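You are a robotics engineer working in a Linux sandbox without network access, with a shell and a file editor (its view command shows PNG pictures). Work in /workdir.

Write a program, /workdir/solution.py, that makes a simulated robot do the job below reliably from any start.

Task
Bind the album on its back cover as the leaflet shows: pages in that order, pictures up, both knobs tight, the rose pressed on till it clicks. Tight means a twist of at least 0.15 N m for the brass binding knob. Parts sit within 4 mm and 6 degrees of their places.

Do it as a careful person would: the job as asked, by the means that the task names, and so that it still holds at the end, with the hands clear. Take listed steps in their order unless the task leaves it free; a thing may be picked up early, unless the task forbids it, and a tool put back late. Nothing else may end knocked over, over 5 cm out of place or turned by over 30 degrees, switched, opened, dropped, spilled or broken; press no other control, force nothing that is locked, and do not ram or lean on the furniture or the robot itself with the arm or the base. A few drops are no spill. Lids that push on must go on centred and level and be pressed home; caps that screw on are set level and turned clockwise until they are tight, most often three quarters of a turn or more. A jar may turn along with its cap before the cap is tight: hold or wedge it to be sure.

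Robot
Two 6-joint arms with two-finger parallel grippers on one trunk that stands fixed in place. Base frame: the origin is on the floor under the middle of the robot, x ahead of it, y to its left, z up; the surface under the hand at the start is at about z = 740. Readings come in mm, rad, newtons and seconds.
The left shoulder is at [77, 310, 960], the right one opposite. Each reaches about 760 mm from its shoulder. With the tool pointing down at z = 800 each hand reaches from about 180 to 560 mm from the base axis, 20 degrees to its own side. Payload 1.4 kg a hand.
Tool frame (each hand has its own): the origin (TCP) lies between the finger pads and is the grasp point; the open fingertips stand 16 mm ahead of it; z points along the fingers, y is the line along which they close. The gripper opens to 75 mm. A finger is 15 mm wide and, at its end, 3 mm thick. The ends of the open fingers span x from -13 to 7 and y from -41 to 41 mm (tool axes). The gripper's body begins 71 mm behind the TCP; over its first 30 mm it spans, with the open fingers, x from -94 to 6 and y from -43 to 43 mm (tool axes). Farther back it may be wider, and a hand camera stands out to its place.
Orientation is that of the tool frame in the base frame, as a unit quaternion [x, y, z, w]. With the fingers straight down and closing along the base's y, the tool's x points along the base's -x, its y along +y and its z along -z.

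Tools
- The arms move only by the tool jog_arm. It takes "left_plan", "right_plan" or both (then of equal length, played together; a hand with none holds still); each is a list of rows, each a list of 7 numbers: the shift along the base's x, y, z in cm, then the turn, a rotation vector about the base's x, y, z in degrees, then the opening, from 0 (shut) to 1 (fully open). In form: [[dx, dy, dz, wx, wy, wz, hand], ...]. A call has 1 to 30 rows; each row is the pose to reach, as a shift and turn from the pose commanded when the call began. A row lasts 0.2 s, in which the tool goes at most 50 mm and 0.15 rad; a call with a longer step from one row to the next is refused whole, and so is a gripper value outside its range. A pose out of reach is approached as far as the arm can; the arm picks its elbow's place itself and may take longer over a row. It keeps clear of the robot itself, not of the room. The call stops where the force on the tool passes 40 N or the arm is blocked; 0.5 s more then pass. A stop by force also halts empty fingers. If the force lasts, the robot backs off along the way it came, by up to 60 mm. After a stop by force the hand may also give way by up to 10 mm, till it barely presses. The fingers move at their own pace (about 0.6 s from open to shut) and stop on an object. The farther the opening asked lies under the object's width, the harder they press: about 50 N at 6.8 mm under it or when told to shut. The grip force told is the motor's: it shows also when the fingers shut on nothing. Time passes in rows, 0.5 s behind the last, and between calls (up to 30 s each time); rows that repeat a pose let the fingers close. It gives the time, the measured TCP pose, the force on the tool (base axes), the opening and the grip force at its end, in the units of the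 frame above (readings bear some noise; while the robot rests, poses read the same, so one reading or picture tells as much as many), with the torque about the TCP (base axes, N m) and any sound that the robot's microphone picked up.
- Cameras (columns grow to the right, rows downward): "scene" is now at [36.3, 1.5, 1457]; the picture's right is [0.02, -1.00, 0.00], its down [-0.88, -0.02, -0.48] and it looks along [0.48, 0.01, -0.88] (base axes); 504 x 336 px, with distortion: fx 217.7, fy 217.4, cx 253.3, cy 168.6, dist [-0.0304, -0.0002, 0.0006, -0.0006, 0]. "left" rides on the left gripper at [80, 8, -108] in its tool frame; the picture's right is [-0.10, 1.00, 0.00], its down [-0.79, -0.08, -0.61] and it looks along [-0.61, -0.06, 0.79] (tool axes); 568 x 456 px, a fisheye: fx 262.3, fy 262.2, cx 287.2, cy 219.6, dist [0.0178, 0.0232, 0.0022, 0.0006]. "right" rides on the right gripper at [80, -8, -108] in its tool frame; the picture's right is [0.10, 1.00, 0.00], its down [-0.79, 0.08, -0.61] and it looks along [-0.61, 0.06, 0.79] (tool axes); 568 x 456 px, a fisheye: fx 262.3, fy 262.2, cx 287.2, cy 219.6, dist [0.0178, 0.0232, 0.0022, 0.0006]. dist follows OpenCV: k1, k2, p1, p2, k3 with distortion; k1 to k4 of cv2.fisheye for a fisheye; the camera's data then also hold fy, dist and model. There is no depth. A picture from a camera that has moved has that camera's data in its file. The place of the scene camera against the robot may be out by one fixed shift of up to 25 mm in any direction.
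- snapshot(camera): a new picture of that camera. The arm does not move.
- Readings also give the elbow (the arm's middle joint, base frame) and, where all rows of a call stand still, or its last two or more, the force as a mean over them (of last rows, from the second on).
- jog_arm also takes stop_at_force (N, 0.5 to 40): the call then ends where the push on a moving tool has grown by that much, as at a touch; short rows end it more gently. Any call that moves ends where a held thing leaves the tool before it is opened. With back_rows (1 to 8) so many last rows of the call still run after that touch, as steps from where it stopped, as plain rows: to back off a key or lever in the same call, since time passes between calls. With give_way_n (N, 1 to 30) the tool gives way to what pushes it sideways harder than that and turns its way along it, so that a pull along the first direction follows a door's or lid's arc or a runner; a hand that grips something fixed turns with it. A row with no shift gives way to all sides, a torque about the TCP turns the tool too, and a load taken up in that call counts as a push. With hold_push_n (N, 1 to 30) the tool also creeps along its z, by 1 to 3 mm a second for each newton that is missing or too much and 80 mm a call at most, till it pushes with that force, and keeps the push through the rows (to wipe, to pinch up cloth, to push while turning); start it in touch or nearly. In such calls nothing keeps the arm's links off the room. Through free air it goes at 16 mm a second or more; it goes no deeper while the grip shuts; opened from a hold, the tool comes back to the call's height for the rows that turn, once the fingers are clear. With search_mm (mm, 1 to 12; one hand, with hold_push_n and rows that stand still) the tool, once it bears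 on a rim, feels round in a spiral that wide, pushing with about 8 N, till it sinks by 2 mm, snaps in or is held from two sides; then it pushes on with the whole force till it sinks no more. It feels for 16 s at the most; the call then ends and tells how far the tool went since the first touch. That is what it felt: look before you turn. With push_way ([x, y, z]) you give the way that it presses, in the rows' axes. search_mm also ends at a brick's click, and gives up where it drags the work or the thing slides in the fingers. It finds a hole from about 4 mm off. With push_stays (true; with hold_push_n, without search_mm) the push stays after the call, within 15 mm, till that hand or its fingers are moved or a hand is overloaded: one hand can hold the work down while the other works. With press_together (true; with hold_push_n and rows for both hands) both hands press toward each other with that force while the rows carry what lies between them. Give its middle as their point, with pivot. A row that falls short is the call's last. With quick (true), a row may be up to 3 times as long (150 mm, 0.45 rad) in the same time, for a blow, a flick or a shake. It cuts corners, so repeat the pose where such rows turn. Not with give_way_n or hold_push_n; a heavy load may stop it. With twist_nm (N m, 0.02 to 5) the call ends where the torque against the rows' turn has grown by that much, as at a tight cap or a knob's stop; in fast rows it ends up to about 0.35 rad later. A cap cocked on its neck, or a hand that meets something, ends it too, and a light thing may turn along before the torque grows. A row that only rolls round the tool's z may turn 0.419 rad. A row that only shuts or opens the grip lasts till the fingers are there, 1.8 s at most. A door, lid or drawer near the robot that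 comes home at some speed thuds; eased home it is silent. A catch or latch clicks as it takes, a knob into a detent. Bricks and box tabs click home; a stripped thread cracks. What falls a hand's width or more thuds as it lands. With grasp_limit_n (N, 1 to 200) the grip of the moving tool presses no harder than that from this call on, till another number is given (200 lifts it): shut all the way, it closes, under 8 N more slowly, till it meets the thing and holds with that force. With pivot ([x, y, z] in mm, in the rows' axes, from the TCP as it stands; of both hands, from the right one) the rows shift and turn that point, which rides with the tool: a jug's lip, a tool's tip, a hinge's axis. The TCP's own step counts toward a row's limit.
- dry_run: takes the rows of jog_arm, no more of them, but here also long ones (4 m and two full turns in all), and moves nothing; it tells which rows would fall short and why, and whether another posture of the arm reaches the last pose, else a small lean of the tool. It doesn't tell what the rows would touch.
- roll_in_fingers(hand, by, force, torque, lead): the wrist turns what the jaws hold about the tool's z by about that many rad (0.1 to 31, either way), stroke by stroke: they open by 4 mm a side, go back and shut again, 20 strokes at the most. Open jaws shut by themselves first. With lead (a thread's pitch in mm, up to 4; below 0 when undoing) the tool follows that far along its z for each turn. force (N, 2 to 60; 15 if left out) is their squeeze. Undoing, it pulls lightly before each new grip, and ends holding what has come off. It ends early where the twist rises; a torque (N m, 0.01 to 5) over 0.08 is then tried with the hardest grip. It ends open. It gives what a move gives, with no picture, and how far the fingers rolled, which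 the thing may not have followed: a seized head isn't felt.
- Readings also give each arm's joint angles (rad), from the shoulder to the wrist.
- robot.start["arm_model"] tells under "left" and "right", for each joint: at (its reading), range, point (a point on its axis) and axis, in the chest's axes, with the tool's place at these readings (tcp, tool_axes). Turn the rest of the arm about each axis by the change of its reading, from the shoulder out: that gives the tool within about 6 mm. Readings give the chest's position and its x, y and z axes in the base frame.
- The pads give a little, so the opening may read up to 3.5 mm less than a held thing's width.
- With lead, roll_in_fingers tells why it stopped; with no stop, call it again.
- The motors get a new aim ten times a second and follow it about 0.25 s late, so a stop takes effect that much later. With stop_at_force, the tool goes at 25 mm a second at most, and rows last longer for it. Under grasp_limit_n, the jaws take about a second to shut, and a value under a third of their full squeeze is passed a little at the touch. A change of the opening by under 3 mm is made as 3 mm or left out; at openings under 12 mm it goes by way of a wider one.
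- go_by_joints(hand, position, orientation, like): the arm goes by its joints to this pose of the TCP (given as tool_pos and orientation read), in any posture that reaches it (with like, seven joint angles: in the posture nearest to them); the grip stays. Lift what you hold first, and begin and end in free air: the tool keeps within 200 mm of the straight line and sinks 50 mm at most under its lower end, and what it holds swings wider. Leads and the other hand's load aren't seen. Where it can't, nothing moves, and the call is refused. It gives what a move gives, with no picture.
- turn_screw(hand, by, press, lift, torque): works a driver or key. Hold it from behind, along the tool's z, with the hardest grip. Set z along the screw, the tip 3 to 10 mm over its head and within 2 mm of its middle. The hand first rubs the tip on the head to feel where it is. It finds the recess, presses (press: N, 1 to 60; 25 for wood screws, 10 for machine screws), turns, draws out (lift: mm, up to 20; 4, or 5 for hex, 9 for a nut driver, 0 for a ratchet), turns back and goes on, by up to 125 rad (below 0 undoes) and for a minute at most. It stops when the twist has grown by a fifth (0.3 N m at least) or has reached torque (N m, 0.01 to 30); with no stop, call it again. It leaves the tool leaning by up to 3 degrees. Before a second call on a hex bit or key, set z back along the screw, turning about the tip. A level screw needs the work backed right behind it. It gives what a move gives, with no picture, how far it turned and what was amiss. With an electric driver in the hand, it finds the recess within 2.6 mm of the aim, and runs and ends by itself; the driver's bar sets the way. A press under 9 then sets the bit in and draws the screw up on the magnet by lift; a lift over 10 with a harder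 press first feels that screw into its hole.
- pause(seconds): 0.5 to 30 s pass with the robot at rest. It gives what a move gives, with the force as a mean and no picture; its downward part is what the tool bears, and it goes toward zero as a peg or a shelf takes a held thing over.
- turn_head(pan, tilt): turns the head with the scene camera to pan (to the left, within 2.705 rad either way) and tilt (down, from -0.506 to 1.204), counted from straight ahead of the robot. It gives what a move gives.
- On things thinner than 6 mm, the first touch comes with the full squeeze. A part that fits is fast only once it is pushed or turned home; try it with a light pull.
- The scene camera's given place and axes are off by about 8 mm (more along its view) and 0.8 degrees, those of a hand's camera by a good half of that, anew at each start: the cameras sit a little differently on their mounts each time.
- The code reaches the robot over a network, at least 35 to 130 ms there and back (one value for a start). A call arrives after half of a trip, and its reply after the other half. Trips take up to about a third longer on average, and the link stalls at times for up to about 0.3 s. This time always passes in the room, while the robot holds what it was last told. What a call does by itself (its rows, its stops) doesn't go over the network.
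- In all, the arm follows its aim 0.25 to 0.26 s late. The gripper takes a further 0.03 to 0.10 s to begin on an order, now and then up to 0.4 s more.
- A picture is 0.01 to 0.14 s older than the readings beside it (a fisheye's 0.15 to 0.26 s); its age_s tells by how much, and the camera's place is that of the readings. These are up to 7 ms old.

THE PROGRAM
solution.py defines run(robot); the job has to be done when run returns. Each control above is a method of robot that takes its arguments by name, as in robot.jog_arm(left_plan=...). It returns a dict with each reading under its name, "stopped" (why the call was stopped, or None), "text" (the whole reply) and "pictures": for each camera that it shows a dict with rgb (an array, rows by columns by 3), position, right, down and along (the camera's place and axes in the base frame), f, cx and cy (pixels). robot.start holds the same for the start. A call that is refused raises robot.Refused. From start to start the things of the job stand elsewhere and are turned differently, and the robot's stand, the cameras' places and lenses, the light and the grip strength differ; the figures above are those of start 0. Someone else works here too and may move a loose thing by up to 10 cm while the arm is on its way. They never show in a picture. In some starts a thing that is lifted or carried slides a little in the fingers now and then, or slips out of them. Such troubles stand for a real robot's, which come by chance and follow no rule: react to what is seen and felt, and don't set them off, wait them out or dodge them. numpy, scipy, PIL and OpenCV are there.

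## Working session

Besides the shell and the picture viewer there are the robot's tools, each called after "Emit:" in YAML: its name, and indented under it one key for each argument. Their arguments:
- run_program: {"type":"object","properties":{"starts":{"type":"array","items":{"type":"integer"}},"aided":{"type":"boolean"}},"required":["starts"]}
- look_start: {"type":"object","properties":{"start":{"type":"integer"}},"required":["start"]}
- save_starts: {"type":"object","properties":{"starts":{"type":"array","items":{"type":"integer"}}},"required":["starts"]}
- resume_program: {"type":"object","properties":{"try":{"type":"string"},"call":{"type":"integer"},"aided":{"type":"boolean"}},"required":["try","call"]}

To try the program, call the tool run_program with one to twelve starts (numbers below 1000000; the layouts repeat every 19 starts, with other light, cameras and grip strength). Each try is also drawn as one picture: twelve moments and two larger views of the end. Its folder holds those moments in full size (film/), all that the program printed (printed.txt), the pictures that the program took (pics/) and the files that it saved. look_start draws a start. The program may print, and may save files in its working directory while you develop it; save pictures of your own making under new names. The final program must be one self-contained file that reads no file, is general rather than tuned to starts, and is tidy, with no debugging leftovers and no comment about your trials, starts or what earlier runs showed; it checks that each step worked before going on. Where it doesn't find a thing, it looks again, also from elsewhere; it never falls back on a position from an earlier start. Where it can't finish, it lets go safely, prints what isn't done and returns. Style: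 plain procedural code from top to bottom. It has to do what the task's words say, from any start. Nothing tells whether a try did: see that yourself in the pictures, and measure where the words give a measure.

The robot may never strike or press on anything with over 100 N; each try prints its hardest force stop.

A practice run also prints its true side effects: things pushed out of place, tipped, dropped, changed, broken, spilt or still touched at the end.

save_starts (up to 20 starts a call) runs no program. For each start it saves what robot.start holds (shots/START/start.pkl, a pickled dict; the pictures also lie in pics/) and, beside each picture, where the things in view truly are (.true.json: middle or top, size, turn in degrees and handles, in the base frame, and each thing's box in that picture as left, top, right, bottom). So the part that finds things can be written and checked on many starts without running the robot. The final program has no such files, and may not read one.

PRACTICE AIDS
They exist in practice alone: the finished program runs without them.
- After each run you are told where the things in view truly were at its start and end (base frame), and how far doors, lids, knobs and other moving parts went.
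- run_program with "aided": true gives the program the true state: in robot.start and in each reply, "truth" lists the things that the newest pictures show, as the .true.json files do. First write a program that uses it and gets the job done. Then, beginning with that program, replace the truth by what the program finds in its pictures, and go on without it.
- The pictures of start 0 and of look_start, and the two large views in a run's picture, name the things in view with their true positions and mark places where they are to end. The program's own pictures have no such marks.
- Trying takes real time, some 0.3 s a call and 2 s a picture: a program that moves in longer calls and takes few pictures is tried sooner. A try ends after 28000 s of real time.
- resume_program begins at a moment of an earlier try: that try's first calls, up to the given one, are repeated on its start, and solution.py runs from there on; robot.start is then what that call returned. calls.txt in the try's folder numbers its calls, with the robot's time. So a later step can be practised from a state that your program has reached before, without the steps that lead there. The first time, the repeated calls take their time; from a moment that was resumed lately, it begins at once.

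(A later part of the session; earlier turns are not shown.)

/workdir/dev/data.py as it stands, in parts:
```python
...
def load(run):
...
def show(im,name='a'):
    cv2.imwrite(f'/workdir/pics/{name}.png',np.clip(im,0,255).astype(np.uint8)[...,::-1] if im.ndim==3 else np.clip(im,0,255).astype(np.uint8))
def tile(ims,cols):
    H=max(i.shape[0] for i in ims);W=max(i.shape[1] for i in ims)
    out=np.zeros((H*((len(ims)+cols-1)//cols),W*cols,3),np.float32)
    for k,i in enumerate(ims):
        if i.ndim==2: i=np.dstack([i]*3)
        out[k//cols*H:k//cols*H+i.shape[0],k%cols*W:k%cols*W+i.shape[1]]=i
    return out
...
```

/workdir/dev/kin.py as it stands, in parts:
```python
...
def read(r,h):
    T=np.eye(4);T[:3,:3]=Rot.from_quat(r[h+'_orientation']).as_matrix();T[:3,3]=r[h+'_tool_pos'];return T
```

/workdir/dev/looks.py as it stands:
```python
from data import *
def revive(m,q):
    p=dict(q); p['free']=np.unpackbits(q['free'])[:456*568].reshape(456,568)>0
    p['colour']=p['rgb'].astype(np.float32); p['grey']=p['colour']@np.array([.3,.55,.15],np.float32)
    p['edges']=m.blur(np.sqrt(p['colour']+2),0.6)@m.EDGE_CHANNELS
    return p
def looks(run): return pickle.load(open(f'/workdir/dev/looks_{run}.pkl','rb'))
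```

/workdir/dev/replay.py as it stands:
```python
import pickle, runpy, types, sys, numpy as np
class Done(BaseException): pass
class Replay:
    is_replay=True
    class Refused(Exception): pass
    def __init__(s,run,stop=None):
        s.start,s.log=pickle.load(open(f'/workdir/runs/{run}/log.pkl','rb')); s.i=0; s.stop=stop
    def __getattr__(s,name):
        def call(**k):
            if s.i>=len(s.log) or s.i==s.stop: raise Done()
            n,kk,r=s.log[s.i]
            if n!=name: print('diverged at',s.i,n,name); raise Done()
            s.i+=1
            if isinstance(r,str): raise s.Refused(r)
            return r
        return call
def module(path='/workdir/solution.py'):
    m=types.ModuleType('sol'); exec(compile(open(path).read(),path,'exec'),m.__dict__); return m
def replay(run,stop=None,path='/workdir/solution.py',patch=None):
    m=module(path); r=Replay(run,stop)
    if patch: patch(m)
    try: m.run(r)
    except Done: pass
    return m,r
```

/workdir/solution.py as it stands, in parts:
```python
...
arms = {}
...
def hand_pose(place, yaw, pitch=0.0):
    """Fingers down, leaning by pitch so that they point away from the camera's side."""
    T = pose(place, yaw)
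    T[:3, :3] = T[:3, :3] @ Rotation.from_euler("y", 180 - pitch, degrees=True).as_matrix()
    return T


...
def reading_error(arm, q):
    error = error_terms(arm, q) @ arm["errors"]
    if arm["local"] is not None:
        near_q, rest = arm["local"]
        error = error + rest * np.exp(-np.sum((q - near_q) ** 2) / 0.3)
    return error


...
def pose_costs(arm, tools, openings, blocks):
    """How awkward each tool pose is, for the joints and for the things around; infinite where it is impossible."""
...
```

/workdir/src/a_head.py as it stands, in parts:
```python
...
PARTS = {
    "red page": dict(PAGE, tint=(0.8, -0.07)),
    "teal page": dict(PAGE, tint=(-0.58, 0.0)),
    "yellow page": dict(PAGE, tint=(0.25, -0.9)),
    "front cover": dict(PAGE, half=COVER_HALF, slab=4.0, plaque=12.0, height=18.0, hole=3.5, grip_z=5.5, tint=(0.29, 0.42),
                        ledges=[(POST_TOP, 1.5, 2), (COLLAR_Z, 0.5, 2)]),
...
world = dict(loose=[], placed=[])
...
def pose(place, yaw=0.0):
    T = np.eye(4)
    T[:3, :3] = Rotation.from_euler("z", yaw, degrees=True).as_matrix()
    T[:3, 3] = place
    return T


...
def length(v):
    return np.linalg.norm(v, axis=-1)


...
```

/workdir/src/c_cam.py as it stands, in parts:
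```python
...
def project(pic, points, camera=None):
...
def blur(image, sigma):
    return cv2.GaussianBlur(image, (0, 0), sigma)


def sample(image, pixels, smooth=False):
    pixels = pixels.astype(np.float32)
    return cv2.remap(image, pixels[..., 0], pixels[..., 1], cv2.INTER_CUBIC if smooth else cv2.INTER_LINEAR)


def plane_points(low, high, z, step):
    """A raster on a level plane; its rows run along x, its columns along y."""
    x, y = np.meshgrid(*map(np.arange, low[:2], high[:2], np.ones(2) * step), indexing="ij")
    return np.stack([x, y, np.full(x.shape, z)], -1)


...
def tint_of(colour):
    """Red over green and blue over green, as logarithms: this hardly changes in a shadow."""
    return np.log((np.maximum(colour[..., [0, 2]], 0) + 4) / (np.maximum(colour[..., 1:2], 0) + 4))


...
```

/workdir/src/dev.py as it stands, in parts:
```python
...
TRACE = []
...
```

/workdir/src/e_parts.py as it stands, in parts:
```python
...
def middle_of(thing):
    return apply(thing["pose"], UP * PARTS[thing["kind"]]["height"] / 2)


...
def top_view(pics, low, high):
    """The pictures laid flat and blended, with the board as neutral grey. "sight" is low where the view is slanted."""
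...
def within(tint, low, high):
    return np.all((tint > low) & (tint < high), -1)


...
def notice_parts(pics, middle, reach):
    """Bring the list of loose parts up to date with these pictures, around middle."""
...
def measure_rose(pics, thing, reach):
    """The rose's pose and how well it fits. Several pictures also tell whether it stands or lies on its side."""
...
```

View /workdir/pics/a.png

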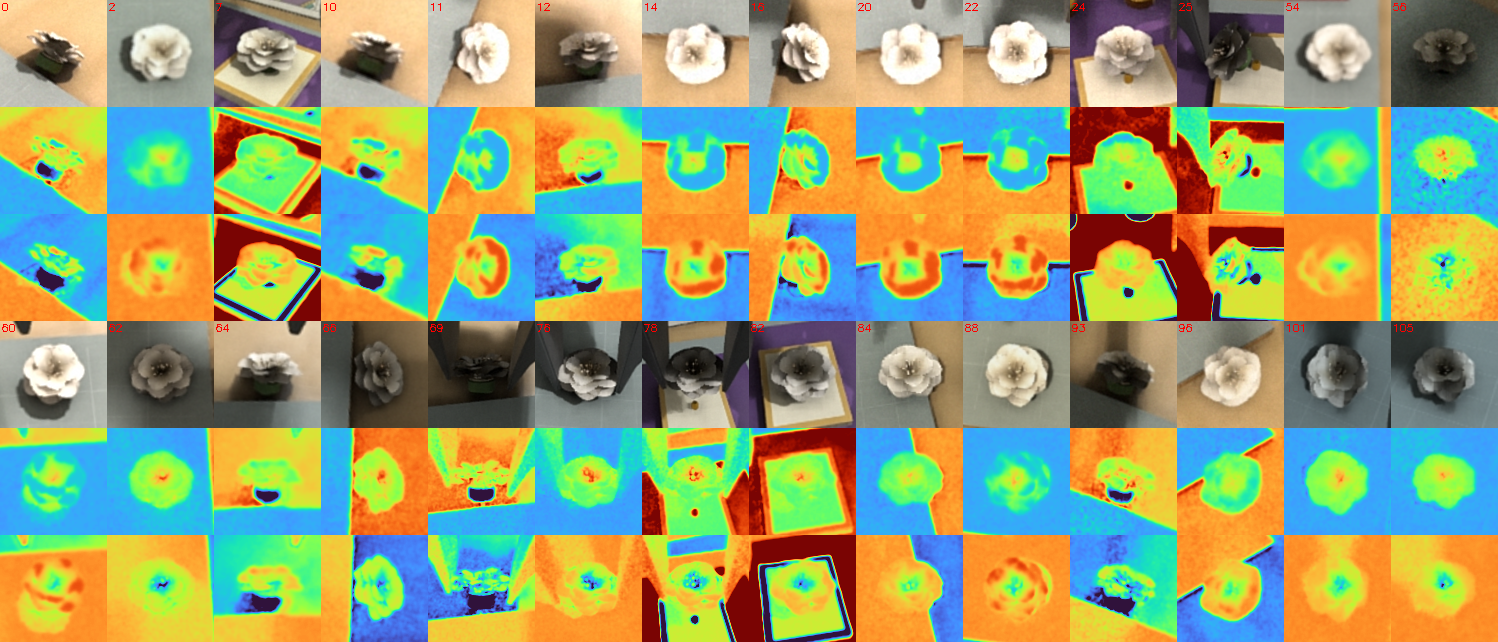

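```bash
cd /workdir/dev && cat > rosefit.py <<'E'
P=dict(blossom=(12.5,17.5,6.5),base=(3.0,9.0,4.0),heart=(14.0,4.5,3.0),sr=0.05,sb=0.08,k=1.5,band=6.0,wb=1.0,wg=3.0,wh=0.5,ng=0.7)
def rose_match(pic, middle, axes):
    way = middle - pic["pose"][:3, 3]
    way /= length(way)
    across = np.linalg.svd(way[None])[2][1:]
    pixels = project(pic, middle + plane_points([-48, -48], [48.1, 48.1], 0, 0.5)[..., :2] @ across)
    colour, free = sample(blur(pic["colour"], 0.8), pixels), sample(pic["free"].astype(np.float32), pixels)
    tint = tint_of(colour) - pic["tint"]
    unfaded = np.clip((262 - colour.max(-1, keepdims=True)) / 35, 0, 1)
    petal = np.clip(1 - length((tint - unfaded * [0.11, -0.07]) / [P['sr'], P['sb']]) / P['k'], -1, 1)
    green = np.where(within(tint, [-3, -3], [-0.05, -0.25]), P['wg'], -P['ng'])
    heart = np.clip((blur(tint[..., 1], 12) - blur(tint[...,1],3)) / 0.06, -1, 1)
    raster = plane_points([-28, -28], [28.1, 28.1], 0, 0.5)[..., :2]

    def patch(axis, z, radius, half_height, grow=0):
        radius, half_height = radius + grow, half_height + grow
        shape = across @ (radius ** 2 * np.eye(3) + (half_height ** 2 - radius ** 2) * np.outer(axis, axis)) @ across.T
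        spots = raster - across @ axis * (z - PARTS["rose"]["height"] / 2)
        return np.clip(0.5 + (1 - np.sqrt(np.sum(spots @ np.linalg.inv(shape) * spots, -1))) * radius / 2.5, 0, 1)

    maps = []
    for axis in axes:
        blossom, base = patch(axis, *P['blossom']), patch(axis, *P['base'])
        core = patch(axis, *P['heart']) * np.clip((-way @ axis - 0.3) / 0.3, 0, 1)
        band = patch(axis, *P['blossom'], P['band']) - blossom
        maps.append(sum(cv2.matchTemplate(np.float32(image * free), np.float32(template / 3400), cv2.TM_CCORR)
                        for image, template in ((petal, blossom - core - P['wb']*band), (green, base * (1 - blossom)), (heart, core * P['wh']*8))))
    return across, maps
E
cat > t42.py <<'E'
from looks import *
import itertools,time,sys
m=module(); D=pickle.load(open('rose2.pkl','rb'))
if len(sys.argv)<2 or sys.argv[1]!='old': exec(open('rosefit.py').read(),m.__dict__)
for a in sys.argv[1:]:
    if '=' in a: m.P.update(eval('dict(%s)'%a))
G={}
for i,o in enumerate(D):
    if o['tilt'] in (0,1,45): o['i']=i; G.setdefault((o['run'],tuple(np.round(o['c']/2.1)) if o['held'] else tuple(o['c']),o['tilt']),[]).append(o)
errs=[]; ims=[]
for (run,c,tilt),os_ in G.items():
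    c=os_[0]['c']; m.world.update(os_[0]['w']); m.world['loose']=[]; m.world['placed']=os_[0]['q']['placed']
    pics=[revive(m,o['q']) for o in os_]
    th=dict(kind='rose',pose=m.pose(c-[2,-3,10]))
    line='%s %d t%d'%(run,os_[0]['i'],tilt)
    if len(pics)>1 and not os_[0]['held']:
        T,s=m.measure_rose(pics[:7],th,12); line+=' all %s %s %.2f'%((m.middle_of(dict(th,pose=T))-c).round(1),T[:3,2],s)
        th['pose']=T
        for k in range(0,len(pics)-2,2):
            T2,s=m.measure_rose(pics[k:k+3],dict(kind='rose',pose=m.pose(c-[2,-3,10])),12); line+=' [%.0f° %.1f %.2f]'%(np.degrees(np.arccos(min(1,T2[:3,2]@T[:3,2]))),m.length(m.middle_of(dict(th,pose=T2))-c),s)
    elif tilt==45: continue
    E=[]
    for p in pics:
        T1,s=m.measure_rose([p],th,6); e=m.middle_of(dict(th,pose=T1))-c; way=(c-p['pose'][:3,3])[:2]; way/=m.length(way)
        E.append('%.1f,%.1f/%.2f'%(e[:2]@way,way[0]*e[1]-way[1]*e[0],s)); errs.append((tilt>5,m.length(e[:2]),s))
    print(line); print('     ',*E)
errs=np.array(errs)
for k in (0,1): e=errs[errs[:,0]==k]; print('tilt',k,'rms %.2f max %.1f minscore %.2f'%(np.sqrt(np.mean(e[:,1]**2)),e[:,1].max(),e[:,2].min()))
E
python3 t42.py old | tail -2; python3 t42.py
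```

```text
tilt 0 rms 2.30 max 6.5 minscore 0.50
tilt 1 rms 8.33 max 19.4 minscore 0.51
027_start24 0 t45 all [ 0.8 -1.5  0. ] [-0.   -0.71  0.71] 0.68
      1.8,-0.6/0.73 2.4,0.5/0.63
027_start34 2 t0 all [-0.1  0.2  0. ] [0. 0. 1.] 0.99 [0° 0.4 1.03] [45° 2.4 0.98]
      -0.6,-0.6/0.98 -0.6,-0.1/1.08 0.2,0.0/1.04 -0.5,0.0/1.07 1.6,0.4/0.80
027_start34 7 t0
      2.8,1.4/0.83
030_start24 8 t45 all [ 0.4 -0.8  0. ] [-0.12 -0.7   0.71] 0.85 [7° 1.8 0.71] [0° 0.8 0.88] [7° 0.8 0.92] [45° 2.8 1.05]
      1.5,-0.8/0.73 1.8,0.3/0.62 1.5,-0.3/0.75 0.6,-0.7/1.16 0.6,-0.3/0.70 0.9,0.4/0.74 -0.4,-0.3/1.26 0.4,0.9/0.82 1.2,-0.5/1.00 1.9,0.6/0.62
030_start24 19 t45 all [ 0.1 -0.9  0. ] [-0.   -0.71  0.71] 1.04 [0° 1.2 0.96] [7° 0.6 1.12]
      1.2,-0.3/0.60 -1.0,0.0/1.29 0.3,1.2/0.98 -0.6,-0.4/1.30 2.4,-0.4/1.19
030_start24 24 t0
      1.6,-0.7/0.97
030_start24 30 t45 all [-3.2  1.2  5. ] [0.   0.71 0.71] 0.69
      -3.4,1.1/0.71 -3.0,0.9/0.66
030_start26 54 t0
      -0.5,0.3/1.09
030_start30 55 t0 all [ 0.1 -0.4  0. ] [0. 0. 1.] 0.92 [45° 2.8 0.85] [0° 0.2 1.05]
      0.6,-0.6/0.80 2.4,-0.0/0.65 0.2,-0.4/1.01 0.0,-0.1/1.14 -0.1,0.4/1.03
030_start31 60 t0 all [ 0.5 -0.4  0. ] [0. 0. 1.] 0.97 [0° 0.6 1.02]
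      0.0,0.4/1.03 -0.8,-0.1/1.12 0.8,-0.1/0.91 1.2,-0.4/0.82
030_start37 64 t45 all [-0.1 -1.3  0. ] [-0.12 -0.7   0.71] 0.89 [0° 1.4 0.99] [0° 1.4 0.81]
      1.7,-0.9/0.65 -0.8,0.2/1.36 1.0,-1.5/0.99 1.4,-0.2/0.67 0.9,-0.7/0.79
030_start37 71 t0 all [ 0.4 -0.4  0. ] [0. 0. 1.] 1.07 [0° 0.6 1.08] [0° 0.6 1.05]
      0.7,0.4/1.08 -0.4,-0.4/1.16 -0.5,-0.0/1.03 0.3,-0.5/1.09 0.4,-1.0/0.99
030_start37 76 t0
      -0.5,-0.7/0.77
030_start37 77 t1
      -1.5,-0.7/0.78
030_start37 78 t1
      0.1,0.5/0.64
030_start37 79 t1
      0.0,0.1/0.69
030_start37 80 t0
      -0.5,-0.0/0.71
030_start37 81 t0
      0.5,-0.2/0.70
030_start37 82 t0
      1.5,0.0/0.96
007_start0 83 t0 all [0.5 0.4 0. ] [0. 0. 1.] 1.17 [0° 0.6 1.17]
      0.5,0.6/1.19 0.6,-1.1/1.25 0.3,0.2/1.06
007_start12 86 t0 all [-0.3 -0.4  0. ] [0. 0. 1.] 0.75 [0° 1.1 0.71]
      -2.6,1.0/0.51 -2.8,-0.3/0.79 -1.0,0.3/0.90 0.7,1.0/0.91
007_start5 90 t45 all [ 0.2 -0.8  0. ] [-0.12 -0.7   0.71] 0.96 [7° 0.9 1.07]
      1.8,-0.0/0.74 0.3,-0.7/1.10 0.0,-0.3/1.34 1.1,-0.2/0.62
007_start18 94 t45 all [-0.2 -1.3  0. ] [-0.24 -0.66  0.71] 0.91 [0° 1.4 0.95]
      1.8,-1.4/0.66 1.2,-1.4/0.79 -0.4,-0.4/1.43 1.1,-1.4/0.77
023 98 t0 all [-0.5  0.1  0. ] [0. 0. 1.] 1.12 [45° 2.2 1.27] [0° 0.1 1.10] [0° 0.5 1.13]
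      -0.3,0.4/1.18 -0.3,0.3/1.10 -0.2,0.4/1.00 0.1,0.0/1.20 0.1,0.1/1.12 -1.0,-0.4/1.05 -0.5,0.3/1.23 0.6,0.5/1.00
tilt 0 rms 1.17 max 3.2 minscore 0.51
tilt 1 rms 1.67 max 3.6 minscore 0.60
```

```bash
cd /workdir/dev && cat > t43.py <<'E'
from looks import *
m=module(); D=pickle.load(open('rose2.pkl','rb'))
bins=[(0,18),(18,32),(32,45),(45,62),(62,80),(80,110)]; acc=[[] for _ in bins]
for i,o in enumerate(D):
    if o['tilt'] in (0,1): axis=np.array([0,0,1.])
    elif o['tilt']==45 and o['c'][2]<760: axis=np.array([-0.12,-0.7,0.71])
    elif o['tilt']==90: continue
    else: continue
    axis/=m.length(axis)
    p=revive(m,o['q']); way=o['c']-p['pose'][:3,3]; way/=m.length(way)
    ang=np.degrees(np.arccos(-way@axis)); up=axis-way*(way@axis); up/=m.length(up); r=np.cross(way,up)
    g=m.plane_points([-25,-25],[25.01,25.01],0,0.2)[...,:2]
    px=m.project(p,o['c']+g@np.array([-up,r])); col=m.sample(m.blur(p['colour'],0.8),px); t=m.tint_of(col)-p['tint']
    unf=np.clip((262-col.max(-1,keepdims=True))/35,0,1)
    pet=np.clip(1-m.length((t-unf*[0.11,-0.07])/[.05,.08])/1.5,-1,1); gr=m.within(t,[-3,-3],[-0.05,-0.25])*1.
    for b,a in zip(bins,acc):
        if b[0]<=ang<b[1]: a.append((ang,pet,gr,t[...,1]))
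cm=lambda x,lo,hi: cv2.applyColorMap(np.uint8(np.clip((x-lo)/(hi-lo),0,1)*255),cv2.COLORMAP_TURBO)[...,::-1].astype(np.float32).copy()
ims=[]
for a in acc:
    if not a: continue
    ang=np.mean([x[0] for x in a]); col=[]
    for k,(lo,hi) in ((1,(-1,1)),(2,(0,1)),(3,(-0.3,0))):
        im=cm(np.mean([x[k] for x in a],0),lo,hi)
        s,c=np.sin(np.radians(ang)),np.cos(np.radians(ang))
        for z,r,h in ((12.5,17.5,6.5),(3,9,4),(14,4.5,3)):
            cv2.ellipse(im,(125,int(round(125-5*(z-10)*s))),(int(5*r),int(5*np.hypot(r*c,h*s))),0,0,360,(255,255,255),1)
        cv2.putText(im,'%.0f n%d'%(ang,len(a)),(1,12),0,0.4,(255,255,255),1); col.append(im)
    ims.append(np.vstack(col))
show(tile(ims,6),'a')
E
python3 t43.py
```

```text
(no output)
```

View /workdir/pics/a.png

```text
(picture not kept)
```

```bash
cd /workdir/dev && cat > rosefit.py <<'E'
P=dict(blossom=(13,18.2,7.7),base=(2.8,7.5,4.0),heart=(15.5,5,3.5),sr=0.05,sb=0.08,k=1.5,band=5.0,wg=2.0,wh=1.0,ng=0.15)
def rose_match(pic, middle, axes):
    way = middle - pic["pose"][:3, 3]
    way /= length(way)
    across = np.linalg.svd(way[None])[2][1:]
    pixels = project(pic, middle + plane_points([-48, -48], [48.1, 48.1], 0, 0.5)[..., :2] @ across)
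    colour, free = sample(blur(pic["colour"], 0.8), pixels), sample(pic["free"].astype(np.float32), pixels)
    tint = tint_of(colour) - pic["tint"]
    unfaded = np.clip((262 - colour.max(-1, keepdims=True)) / 35, 0, 1)
    petal = np.clip(1 - length((tint - unfaded * [0.11, -0.07]) / [P['sr'], P['sb']]) / P['k'], -1, 1)
    green = within(tint, [-3, -3], [-0.05, -0.25])
    heart = np.clip((blur(tint[..., 1], 12) - blur(tint[...,1],3)) / 0.06, -1, 1)
    raster = plane_points([-28, -28], [28.1, 28.1], 0, 0.5)[..., :2]

    def patch(axis, z, radius, half_height, grow=0):
        radius, half_height = radius + grow, half_height + grow
        shape = across @ (radius ** 2 * np.eye(3) + (half_height ** 2 - radius ** 2) * np.outer(axis, axis)) @ across.T
        spots = raster - across @ axis * (z - PARTS["rose"]["height"] / 2)
        return np.clip(0.5 + (1 - np.sqrt(np.sum(spots @ np.linalg.inv(shape) * spots, -1))) * radius / 2.5, 0, 1)

    maps = []
    for axis in axes:
        blossom, base = patch(axis, *P['blossom']), patch(axis, *P['base'])
        core = patch(axis, *P['heart']) * np.clip((-way @ axis - 0.3) / 0.3, 0, 1)
        band = patch(axis, *P['blossom'], P['band']) - blossom
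        outline = (blossom - core) / (blossom - core).sum() - band / band.sum()
        maps.append(sum(cv2.matchTemplate(np.float32(image * free), np.float32(template), cv2.TM_CCORR)
                        for image, template in ((petal, outline), (green - P['ng'], base * (1 - blossom) * P['wg'] / 1500), (heart, core * P['wh'] / 1500))))
    return across, maps
E
python3 t42.py | cut -c1-200
```

```text
027_start24 0 t45 all [ 0.8 -1.2  0. ] [-0.   -0.71  0.71] 0.89
      0.9,-0.4/1.07 2.3,-0.0/0.77
027_start34 2 t0 all [-0.5  0.4  0. ] [0. 0. 1.] 1.02 [0° 0.6 1.01] [0° 0.5 1.02]
      -1.5,-0.1/0.97 -0.9,0.1/1.09 -0.1,-0.4/1.03 -1.1,0.4/1.05 -0.4,0.5/1.00
027_start34 7 t0
      1.4,1.3/1.01
030_start24 8 t45 all [ 0.  -0.6  0. ] [-0.   -0.71  0.71] 1.12 [0° 1.0 0.99] [7° 0.1 1.17] [0° 0.4 1.21] [0° 0.1 1.25]
      1.0,-0.3/1.08 2.1,-0.0/0.76 1.0,0.0/1.18 0.3,0.0/1.26 0.2,-0.5/1.08 0.6,0.3/1.27 -0.0,-0.2/1.31 0.3,0.1/1.23 0.3,0.0/1.21 -0.5,0.3/0.96
030_start24 19 t45 all [ 0.2 -0.8  0. ] [-0.   -0.71  0.71] 1.12 [0° 0.8 1.11] [0° 0.5 1.15]
      1.1,-0.0/0.88 -0.5,-0.1/1.31 0.2,0.5/1.18 -0.3,-0.5/1.26 2.5,-0.6/1.16
030_start24 24 t0
      0.2,-0.7/1.11
030_start24 30 t45 all [-3.   0.2  5. ] [0.12 0.7  0.71] 0.88
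      -3.3,0.3/0.87 -3.5,0.4/0.84
030_start26 54 t0
      -0.9,0.5/1.07
030_start30 55 t0 all [0.1 0.  0. ] [0. 0. 1.] 0.97 [0° 0.1 0.91] [0° 0.4 1.05]
      -0.5,-0.5/0.87 0.8,-0.0/0.82 -0.3,-0.1/1.02 -0.5,-0.3/1.14 -0.8,0.1/1.01
030_start31 60 t0 all [ 0.3 -0.1  0. ] [0. 0. 1.] 1.02 [0° 0.5 1.00]
      -0.9,0.7/1.02 -1.2,-0.3/1.11 0.1,-0.2/0.92 -0.2,-0.3/1.08
030_start37 64 t45 all [-0.2 -1.2  0. ] [-0.12 -0.7   0.71] 1.09 [0° 1.1 1.17] [0° 1.1 1.04]
      1.6,-0.6/1.02 -0.5,-0.0/1.39 0.5,-0.8/1.20 1.4,-0.3/0.94 1.1,-0.4/1.07
030_start37 71 t0 all [ 0.2 -0.5  0. ] [0. 0. 1.] 1.09 [0° 0.9 1.08] [0° 0.4 1.08]
      -0.2,0.7/1.08 -0.5,-0.5/1.15 -1.2,-0.2/1.03 -0.2,-0.1/1.12 -0.3,-0.6/1.10
030_start37 76 t0
      -1.5,-0.6/0.83
030_start37 77 t1
      -2.4,-0.7/0.84
030_start37 78 t1
      -1.5,0.1/0.65
030_start37 79 t1
      -1.2,0.3/0.68
030_start37 80 t0
      -1.5,-0.2/0.70
030_start37 81 t0
      -0.5,-0.2/0.69
030_start37 82 t0
      0.7,0.1/0.96
007_start0 83 t0 all [0.2 0.4 0. ] [0. 0. 1.] 1.27 [0° 0.4 1.27]
      -0.3,0.7/1.29 0.2,-0.9/1.35 -0.6,0.2/1.19
007_start12 86 t0 all [-0.4 -0.1  0. ] [0. 0. 1.] 0.72 [0° 1.2 0.67]
      -3.8,1.4/0.56 -3.1,-0.3/0.79 -1.0,-0.7/0.85 0.1,0.7/0.89
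007_start5 90 t45 all [ 0.2 -0.7  0. ] [-0.   -0.71  0.71] 1.18 [7° 0.4 1.29]
      1.5,-0.2/1.19 -0.1,-0.2/1.29 0.5,0.3/1.40 0.8,-0.3/0.91
007_start18 94 t45 all [-0.5 -0.9  0. ] [-0.12 -0.7   0.71] 1.11 [0° 0.9 1.13]
      1.4,-1.2/0.90 -0.2,-0.7/1.11 -0.2,0.1/1.43 0.8,-1.1/1.08
023 98 t0 all [-0.7  0.   0. ] [0. 0. 1.] 1.17 [45° 2.2 1.21] [0° 0.6 1.15] [0° 0.7 1.15]
      -0.7,0.4/1.23 -0.8,0.3/1.18 -1.1,0.5/1.15 -0.2,0.3/1.20 -0.5,0.0/1.17 -1.2,-0.2/1.11 -0.7,0.3/1.22 -0.4,0.4/1.12
tilt 0 rms 1.25 max 4.0 minscore 0.56
tilt 1 rms 1.40 max 3.5 minscore 0.76
```

```bash
cd /workdir/dev && cat > t44.py <<'E'
from looks import *
import sys
m=module(); D=pickle.load(open('rose2.pkl','rb')); exec(open('rosefit.py').read(),m.__dict__)
V=[]
for i,o in enumerate(D):
    if o['tilt'] in (0,1): axis=np.array([0,0,1.])
    elif o['tilt']==45 and o['c'][2]<760: axis=np.array([-0.08,-0.7,0.71])
    else: continue
    p=revive(m,o['q']); del p['grey'],p['edges']
    axis/=m.length(axis)
    wrong=[np.array([np.cos(a),np.sin(a),1])/2**.5 for a in np.radians(np.arange(0,360,45))]+[m.UP]
    V.append((i,p,o['c'],axis,[w for w in wrong if w@axis<0.8],o['held']))
def ev():
    E=[];M=[]
    for i,p,c,axis,wrong,held in V:
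        ac,maps=m.rose_match(p,c,[axis]+wrong)
        mp=maps[0][26:55,26:55]; k=np.argwhere(mp>mp.max()-0.01).mean(0); e=(k-14)/2@ac
        up=axis-(axis@ac.T@ac-axis)*0; up=axis@ac.T@ac; up/=m.length(up)
        E.append((m.length(e),e@up,axis[2]>.9,mp.max()))
        M.append((mp.max()-max(x[26:55,26:55].max() for x in maps[1:]),held))
    E=np.array(E);M=np.array(M)
    u=E[:,2]>0
    return 'up rms %.2f bias %.2f | lie rms %.2f bias %.2f | min %.2f | margin up mean %.3f p10 %.3f neg %d | lie mean %.3f neg %d'%(np.sqrt(np.mean(E[u,0]**2)),E[u,1].mean(),np.sqrt(np.mean(E[~u,0]**2)),E[~u,1].mean(),E[:,3].min(),M[u,0].mean(),np.percentile(M[u,0],10),(M[u,0]<0).sum(),M[~u,0].mean(),(M[~u,0]<0).sum())
base=dict(m.P)
for a in sys.argv[1:]:
    m.P.update(base); m.P.update(eval('dict(%s)'%a)); print(a.ljust(40),ev(),flush=True)
E
export OMP_NUM_THREADS=1; (python3 t44.py "" "blossom=(12.5,18.2,7.7)" "blossom=(12.5,18.2,6.5)" "blossom=(12.5,17.5,7)" "blossom=(12.5,19,8.5)" "wh=0" "wh=2" > /tmp/a.txt &) ; python3 t44.py "band=3" "band=8" "k=2.2" "k=1.0" "sb=0.12" "heart=(15.5,6,3)" "ng=0.4"; sleep 3; cat /tmp/a.txt
```

```text
band=3                                   up rms 1.16 bias -0.50 | lie rms 0.96 bias 0.65 | min 0.49 | margin up mean 0.009 p10 -0.084 neg 26 | lie mean 0.287 neg 5
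band=8                                   up rms 1.05 bias -0.62 | lie rms 0.93 bias 0.48 | min 0.61 | margin up mean 0.054 p10 0.009 neg 0 | lie mean 0.326 neg 2
k=2.2                                    up rms 1.00 bias -0.51 | lie rms 0.91 bias 0.65 | min 0.49 | margin up mean 0.032 p10 -0.016 neg 13 | lie mean 0.326 neg 4
k=1.0                                    up rms 1.15 bias -0.68 | lie rms 0.98 bias 0.36 | min 0.40 | margin up mean 0.057 p10 -0.000 neg 5 | lie mean 0.246 neg 3
sb=0.12                                  up rms 1.05 bias -0.58 | lie rms 0.89 bias 0.60 | min 0.62 | margin up mean 0.037 p10 -0.020 neg 15 | lie mean 0.333 neg 5
heart=(15.5,6,3)                         up rms 0.97 bias -0.51 | lie rms 0.91 bias 0.54 | min 0.58 | margin up mean 0.045 p10 -0.017 neg 12 | lie mean 0.315 neg 3
ng=0.4                                   up rms 1.05 bias -0.59 | lie rms 0.91 bias 0.56 | min 0.56 | margin up mean 0.038 p10 -0.021 neg 14 | lie mean 0.272 neg 3
                                         up rms 1.05 bias -0.59 | lie rms 0.91 bias 0.56 | min 0.56 | margin up mean 0.038 p10 -0.021 neg 14 | lie mean 0.319 neg 3
blossom=(12.5,18.2,7.7)                  up rms 0.96 bias -0.39 | lie rms 1.16 bias 0.85 | min 0.56 | margin up mean 0.043 p10 -0.017 neg 13 | lie mean 0.305 neg 3
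blossom=(12.5,18.2,6.5)                  up rms 0.96 bias -0.35 | lie rms 1.20 bias 0.90 | min 0.55 | margin up mean 0.038 p10 -0.027 neg 15 | lie mean 0.302 neg 5
blossom=(12.5,17.5,7)                    up rms 1.03 bias -0.20 | lie rms 1.21 bias 1.01 | min 0.52 | margin up mean 0.013 p10 -0.076 neg 25 | lie mean 0.275 neg 5
blossom=(12.5,19,8.5)                    up rms 0.99 bias -0.55 | lie rms 1.30 bias 0.82 | min 0.55 | margin up mean 0.067 p10 0.017 neg 0 | lie mean 0.295 neg 0
wh=0                                     up rms 1.29 bias -0.75 | lie rms 0.91 bias 0.60 | min 0.42 | margin up mean 0.017 p10 -0.029 neg 26 | lie mean 0.327 neg 4
wh=2                                     up rms 0.93 bias -0.48 | lie rms 0.94 bias 0.52 | min 0.67 | margin up mean 0.045 p10 -0.016 neg 11 | lie mean 0.265 neg 2
```

```bash
cd /workdir/dev && export OMP_NUM_THREADS=1; (python3 t44.py "blossom=(12.7,19,8.5),band=7,wh=1.5,heart=(15.5,6,3)" "blossom=(12.7,18.6,8),band=7,wh=1.5,heart=(15,6,3)" > /tmp/a.txt &) ; python3 t44.py "blossom=(12.7,19,7.7),band=7,wh=1.5,heart=(15,6,3),sb=0.1" "blossom=(12.7,18.6,7.5),band=8,wh=1,heart=(15,6.5,3),sb=0.1,k=1.7"; sleep 3; cat /tmp/a.txt
```

```text
blossom=(12.7,19,7.7),band=7,wh=1.5,heart=(15,6,3),sb=0.1 up rms 0.80 bias -0.34 | lie rms 1.13 bias 0.61 | min 0.74 | margin up mean 0.075 p10 0.023 neg 1 | lie mean 0.287 neg 1
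blossom=(12.7,18.6,7.5),band=8,wh=1,heart=(15,6.5,3),sb=0.1,k=1.7 up rms 0.81 bias -0.29 | lie rms 1.06 bias 0.68 | min 0.65 | margin up mean 0.066 p10 0.021 neg 1 | lie mean 0.334 neg 1
blossom=(12.7,19,8.5),band=7,wh=1.5,heart=(15.5,6,3) up rms 0.81 bias -0.44 | lie rms 1.26 bias 0.58 | min 0.57 | margin up mean 0.081 p10 0.030 neg 1 | lie mean 0.240 neg 1
blossom=(12.7,18.6,8),band=7,wh=1.5,heart=(15,6,3) up rms 0.78 bias -0.27 | lie rms 1.12 bias 0.63 | min 0.61 | margin up mean 0.068 p10 0.019 neg 1 | lie mean 0.270 neg 0
```

```bash
cd /workdir && for r in 027_start19 027_start24 027_start30 027_start34 030_start19 030_start24 030_start26 030_start30 030_start31 030_start37; do echo $r $(grep -m3 -E "\] (rose|ring|knob) \[" runs/$r/trace.txt | sed 's/^\[[^]]*\]//'); done; cat runs/*/trace.txt | grep -o "heard.*" | sort | uniq -c; tail -8 runs/030_start26/trace.txt | cut -c1-200
```

```text
027_start19 ring [1.0, 1.0, 1.0, 1.0, 1.0, 1.0] rest 0.41 knob [1.0, 1.0] rest 0.05 rose [0.89] rest 0.33
027_start24 ring [1.0, 1.0, 1.0, 1.0, 1.0, 1.0] rest 0.46 knob [1.0, 0.93] rest 0.03 rose [0.76] rest 0.29
027_start30 ring [1.0, 1.0, 1.0, 1.0, 1.0, 1.0] rest 0.44 knob [1.0, 1.0] rest 0.04 rose [0.9] rest 0.45
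027_start34 ring [1.0, 1.0, 1.0, 1.0, 1.0, 1.0] rest 0.44 knob [1.0, 0.83] rest 0.11 rose [0.85] rest 0.38
030_start19 ring [1.0, 1.0, 1.0, 1.0, 1.0, 1.0] rest 0.41 knob [1.0, 1.0] rest 0.05 rose [0.89] rest 0.4
030_start24 ring [1.0, 1.0, 1.0, 1.0, 1.0, 1.0] rest 0.45 knob [1.0, 0.94] rest 0.03 rose [0.73] rest 0.3
030_start26 ring [1.0, 1.0, 1.0, 1.0, 1.0, 1.0] rest 0.53 knob [1.0, 0.89] rest 0.06 rose [0.88] rest 0.4
030_start30 ring [1.0, 1.0, 1.0, 1.0, 1.0, 1.0] rest 0.44 knob [1.0, 1.0] rest 0.03 rose [0.89] rest 0.44
030_start31 ring [1.0, 1.0, 1.0, 1.0, 1.0, 1.0] rest 0.41 knob [0.99, 0.74] rest 0.03 rose [0.88] rest 0.33
030_start37 ring [1.0, 1.0, 1.0, 1.0, 1.0, 1.0] rest 0.45 knob [1.0, 1.0] rest 0.02 rose [0.88] rest 0.32
      5 heard: snap
[601 996s] cell [20.87 30.74 36.76] [0. 0. 0.]
[601 996s] look 38.25 [1.26 1.   0.4  0.15 0.33 0.02] [0.83 0.83 0.83 0.2  0.2  0.2 ]
[603 1003s] cell [16.73 26.31 26.54] [0. 0. 0.]
[603 1003s] look 24.77 [0.05 0.41 0.7  0.48 0.06 0.31] [0.86 0.85 0.84 0.2  0.2  0.2 ]
[603 1003s] is at knob [ 0.06  0.14 -0.   -0.    0.    0.  ] 0.85
[603 1003s] is at knob [-0.14 -0.23 -0.    0.    0.   -0.  ] 0.89
[603 1003s] cover [-1.07  1.53 -0.84 -0.06 -0.09 -0.78] 0.78 [np.True_, np.True_]
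[603 1003s] cpu 85.64
```

```bash
cd /workdir/dev && cat > t45.py <<'E'
from replay import *
import io,contextlib
np.set_printoptions(precision=2,suppress=True,linewidth=200)
with contextlib.redirect_stdout(io.StringIO()):
    m,r=replay('030_start26',602,'/workdir/runs/030_start26/solution.py')
for a in m.arms.values(): a['samples']=a['samples'][-5:]
pickle.dump((m.arms,m.world),open('state_26.pkl','wb'))
E
python3 t45.py; cat > t46.py <<'E'
from data import *
m=module(); a,w=pickle.load(open('state_26.pkl','rb')); m.arms.update(a); m.world.update(w)
place=m.middle_of([t for t in w['loose'] if t['kind']=='rose'][0]); print(place)
eyes = np.array([[0, 90], [0, -90], [90, 0], [-90, 0], [-90, 70], [-90, -70], [-170, 0], [-150, 90], [-150, -90]])
turns = np.array([m.hand_pose([0, 0, 0], yaw, pitch) for yaw in range(-180, 180, 15) for pitch in (0, 15, 30)])
for arm in m.arms.values():
  print(arm['hand'],arm['mount'][:3,3],arm['parked'],m.reading_error(arm,arm['q'])*m.D6)
  for eye in np.c_[eyes + place[:2], np.full(len(eyes), 748 + 205)]:
    tools = turns.copy(); tools[:, :3, 3] = eye - tools[:, :3, :3] @ arm["mount"][:3, 3]
    sight = (place - eye) / m.length(place - eye) @ (tools[:, :3, :3] @ arm["mount"][:3, :3])
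    costs = m.pose_costs(arm, tools, np.zeros(len(tools)), [])
    ok=~((sight[:, 2] < 0.74) | (sight[:, 1] > -0.12) | (sight[:, 1] < -0.6))
    print(eye,np.isfinite(costs).sum(),ok.sum(),costs.min(),costs[ok].min(initial=99))
E
python3 t46.py
```

```text
[556.56 767.76 750.  ]
left [  81.49   12.85 -116.67] False [  1.55 -14.3    0.84  -1.14  -1.94  -3.38]
[556.56 857.76 953.  ] 0 19 inf 99.0
[556.56 677.76 953.  ] 0 19 inf 99.0
[646.56 767.76 953.  ] 0 19 inf 99.0
[466.56 767.76 953.  ] 0 19 inf 99.0
[466.56 837.76 953.  ] 0 19 inf 99.0
[466.56 697.76 953.  ] 0 19 inf 99.0
[386.56 767.76 953.  ] 0 17 inf 99.0
[406.56 857.76 953.  ] 0 16 inf 99.0
[406.56 677.76 953.  ] 5 18 8.602231406975966 99.0
right [  80.54   -8.6  -105.94] True [-1.43 -6.04  4.78 -0.24 -0.09  2.5 ]
[556.56 857.76 953.  ] 0 19 inf 99.0
[556.56 677.76 953.  ] 0 19 inf 99.0
[646.56 767.76 953.  ] 0 19 inf 99.0
[466.56 767.76 953.  ] 0 19 inf 99.0
[466.56 837.76 953.  ] 0 19 inf 99.0
[466.56 697.76 953.  ] 0 19 inf 99.0
[386.56 767.76 953.  ] 0 17 inf 99.0
[406.56 857.76 953.  ] 0 18 inf 99.0
[406.56 677.76 953.  ] 0 16 inf 99.0
```

```bash
cd /workdir/dev && cat > t47.py <<'E'
from looks import *
import sys
m=module(); ims=[]
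for run in sys.argv[1:]:
    w,L=looks(run); m.world.update(w); m.world['loose']=[]; m.world['placed']=[]
    pics=[revive(m,q) for q in L if not q['loose']]
    v=m.top_view(pics,w['board']-[280,560],w['board']+[280,560])
    m.notice_parts(pics,w['board'],np.array([280,560]))
    im=v['colour'].copy()
    for t in m.world['loose']:
        i,j=(t['pose'][:2,3]-w['board']+[280,560]).astype(int); cv2.putText(im,t['kind'][:4]+' %.2f'%t.get('score',0),(int(j)+12,int(i)),0,0.4,(255,0,0),1)
    ims.append(im); print(run,len(pics),m.TRACE[-1])
show(tile(ims,1),'a')
E
python3 t47.py 030_start26
```

```text
030_start26 8 [0 0s] rose [0.88] rest 0.47
```

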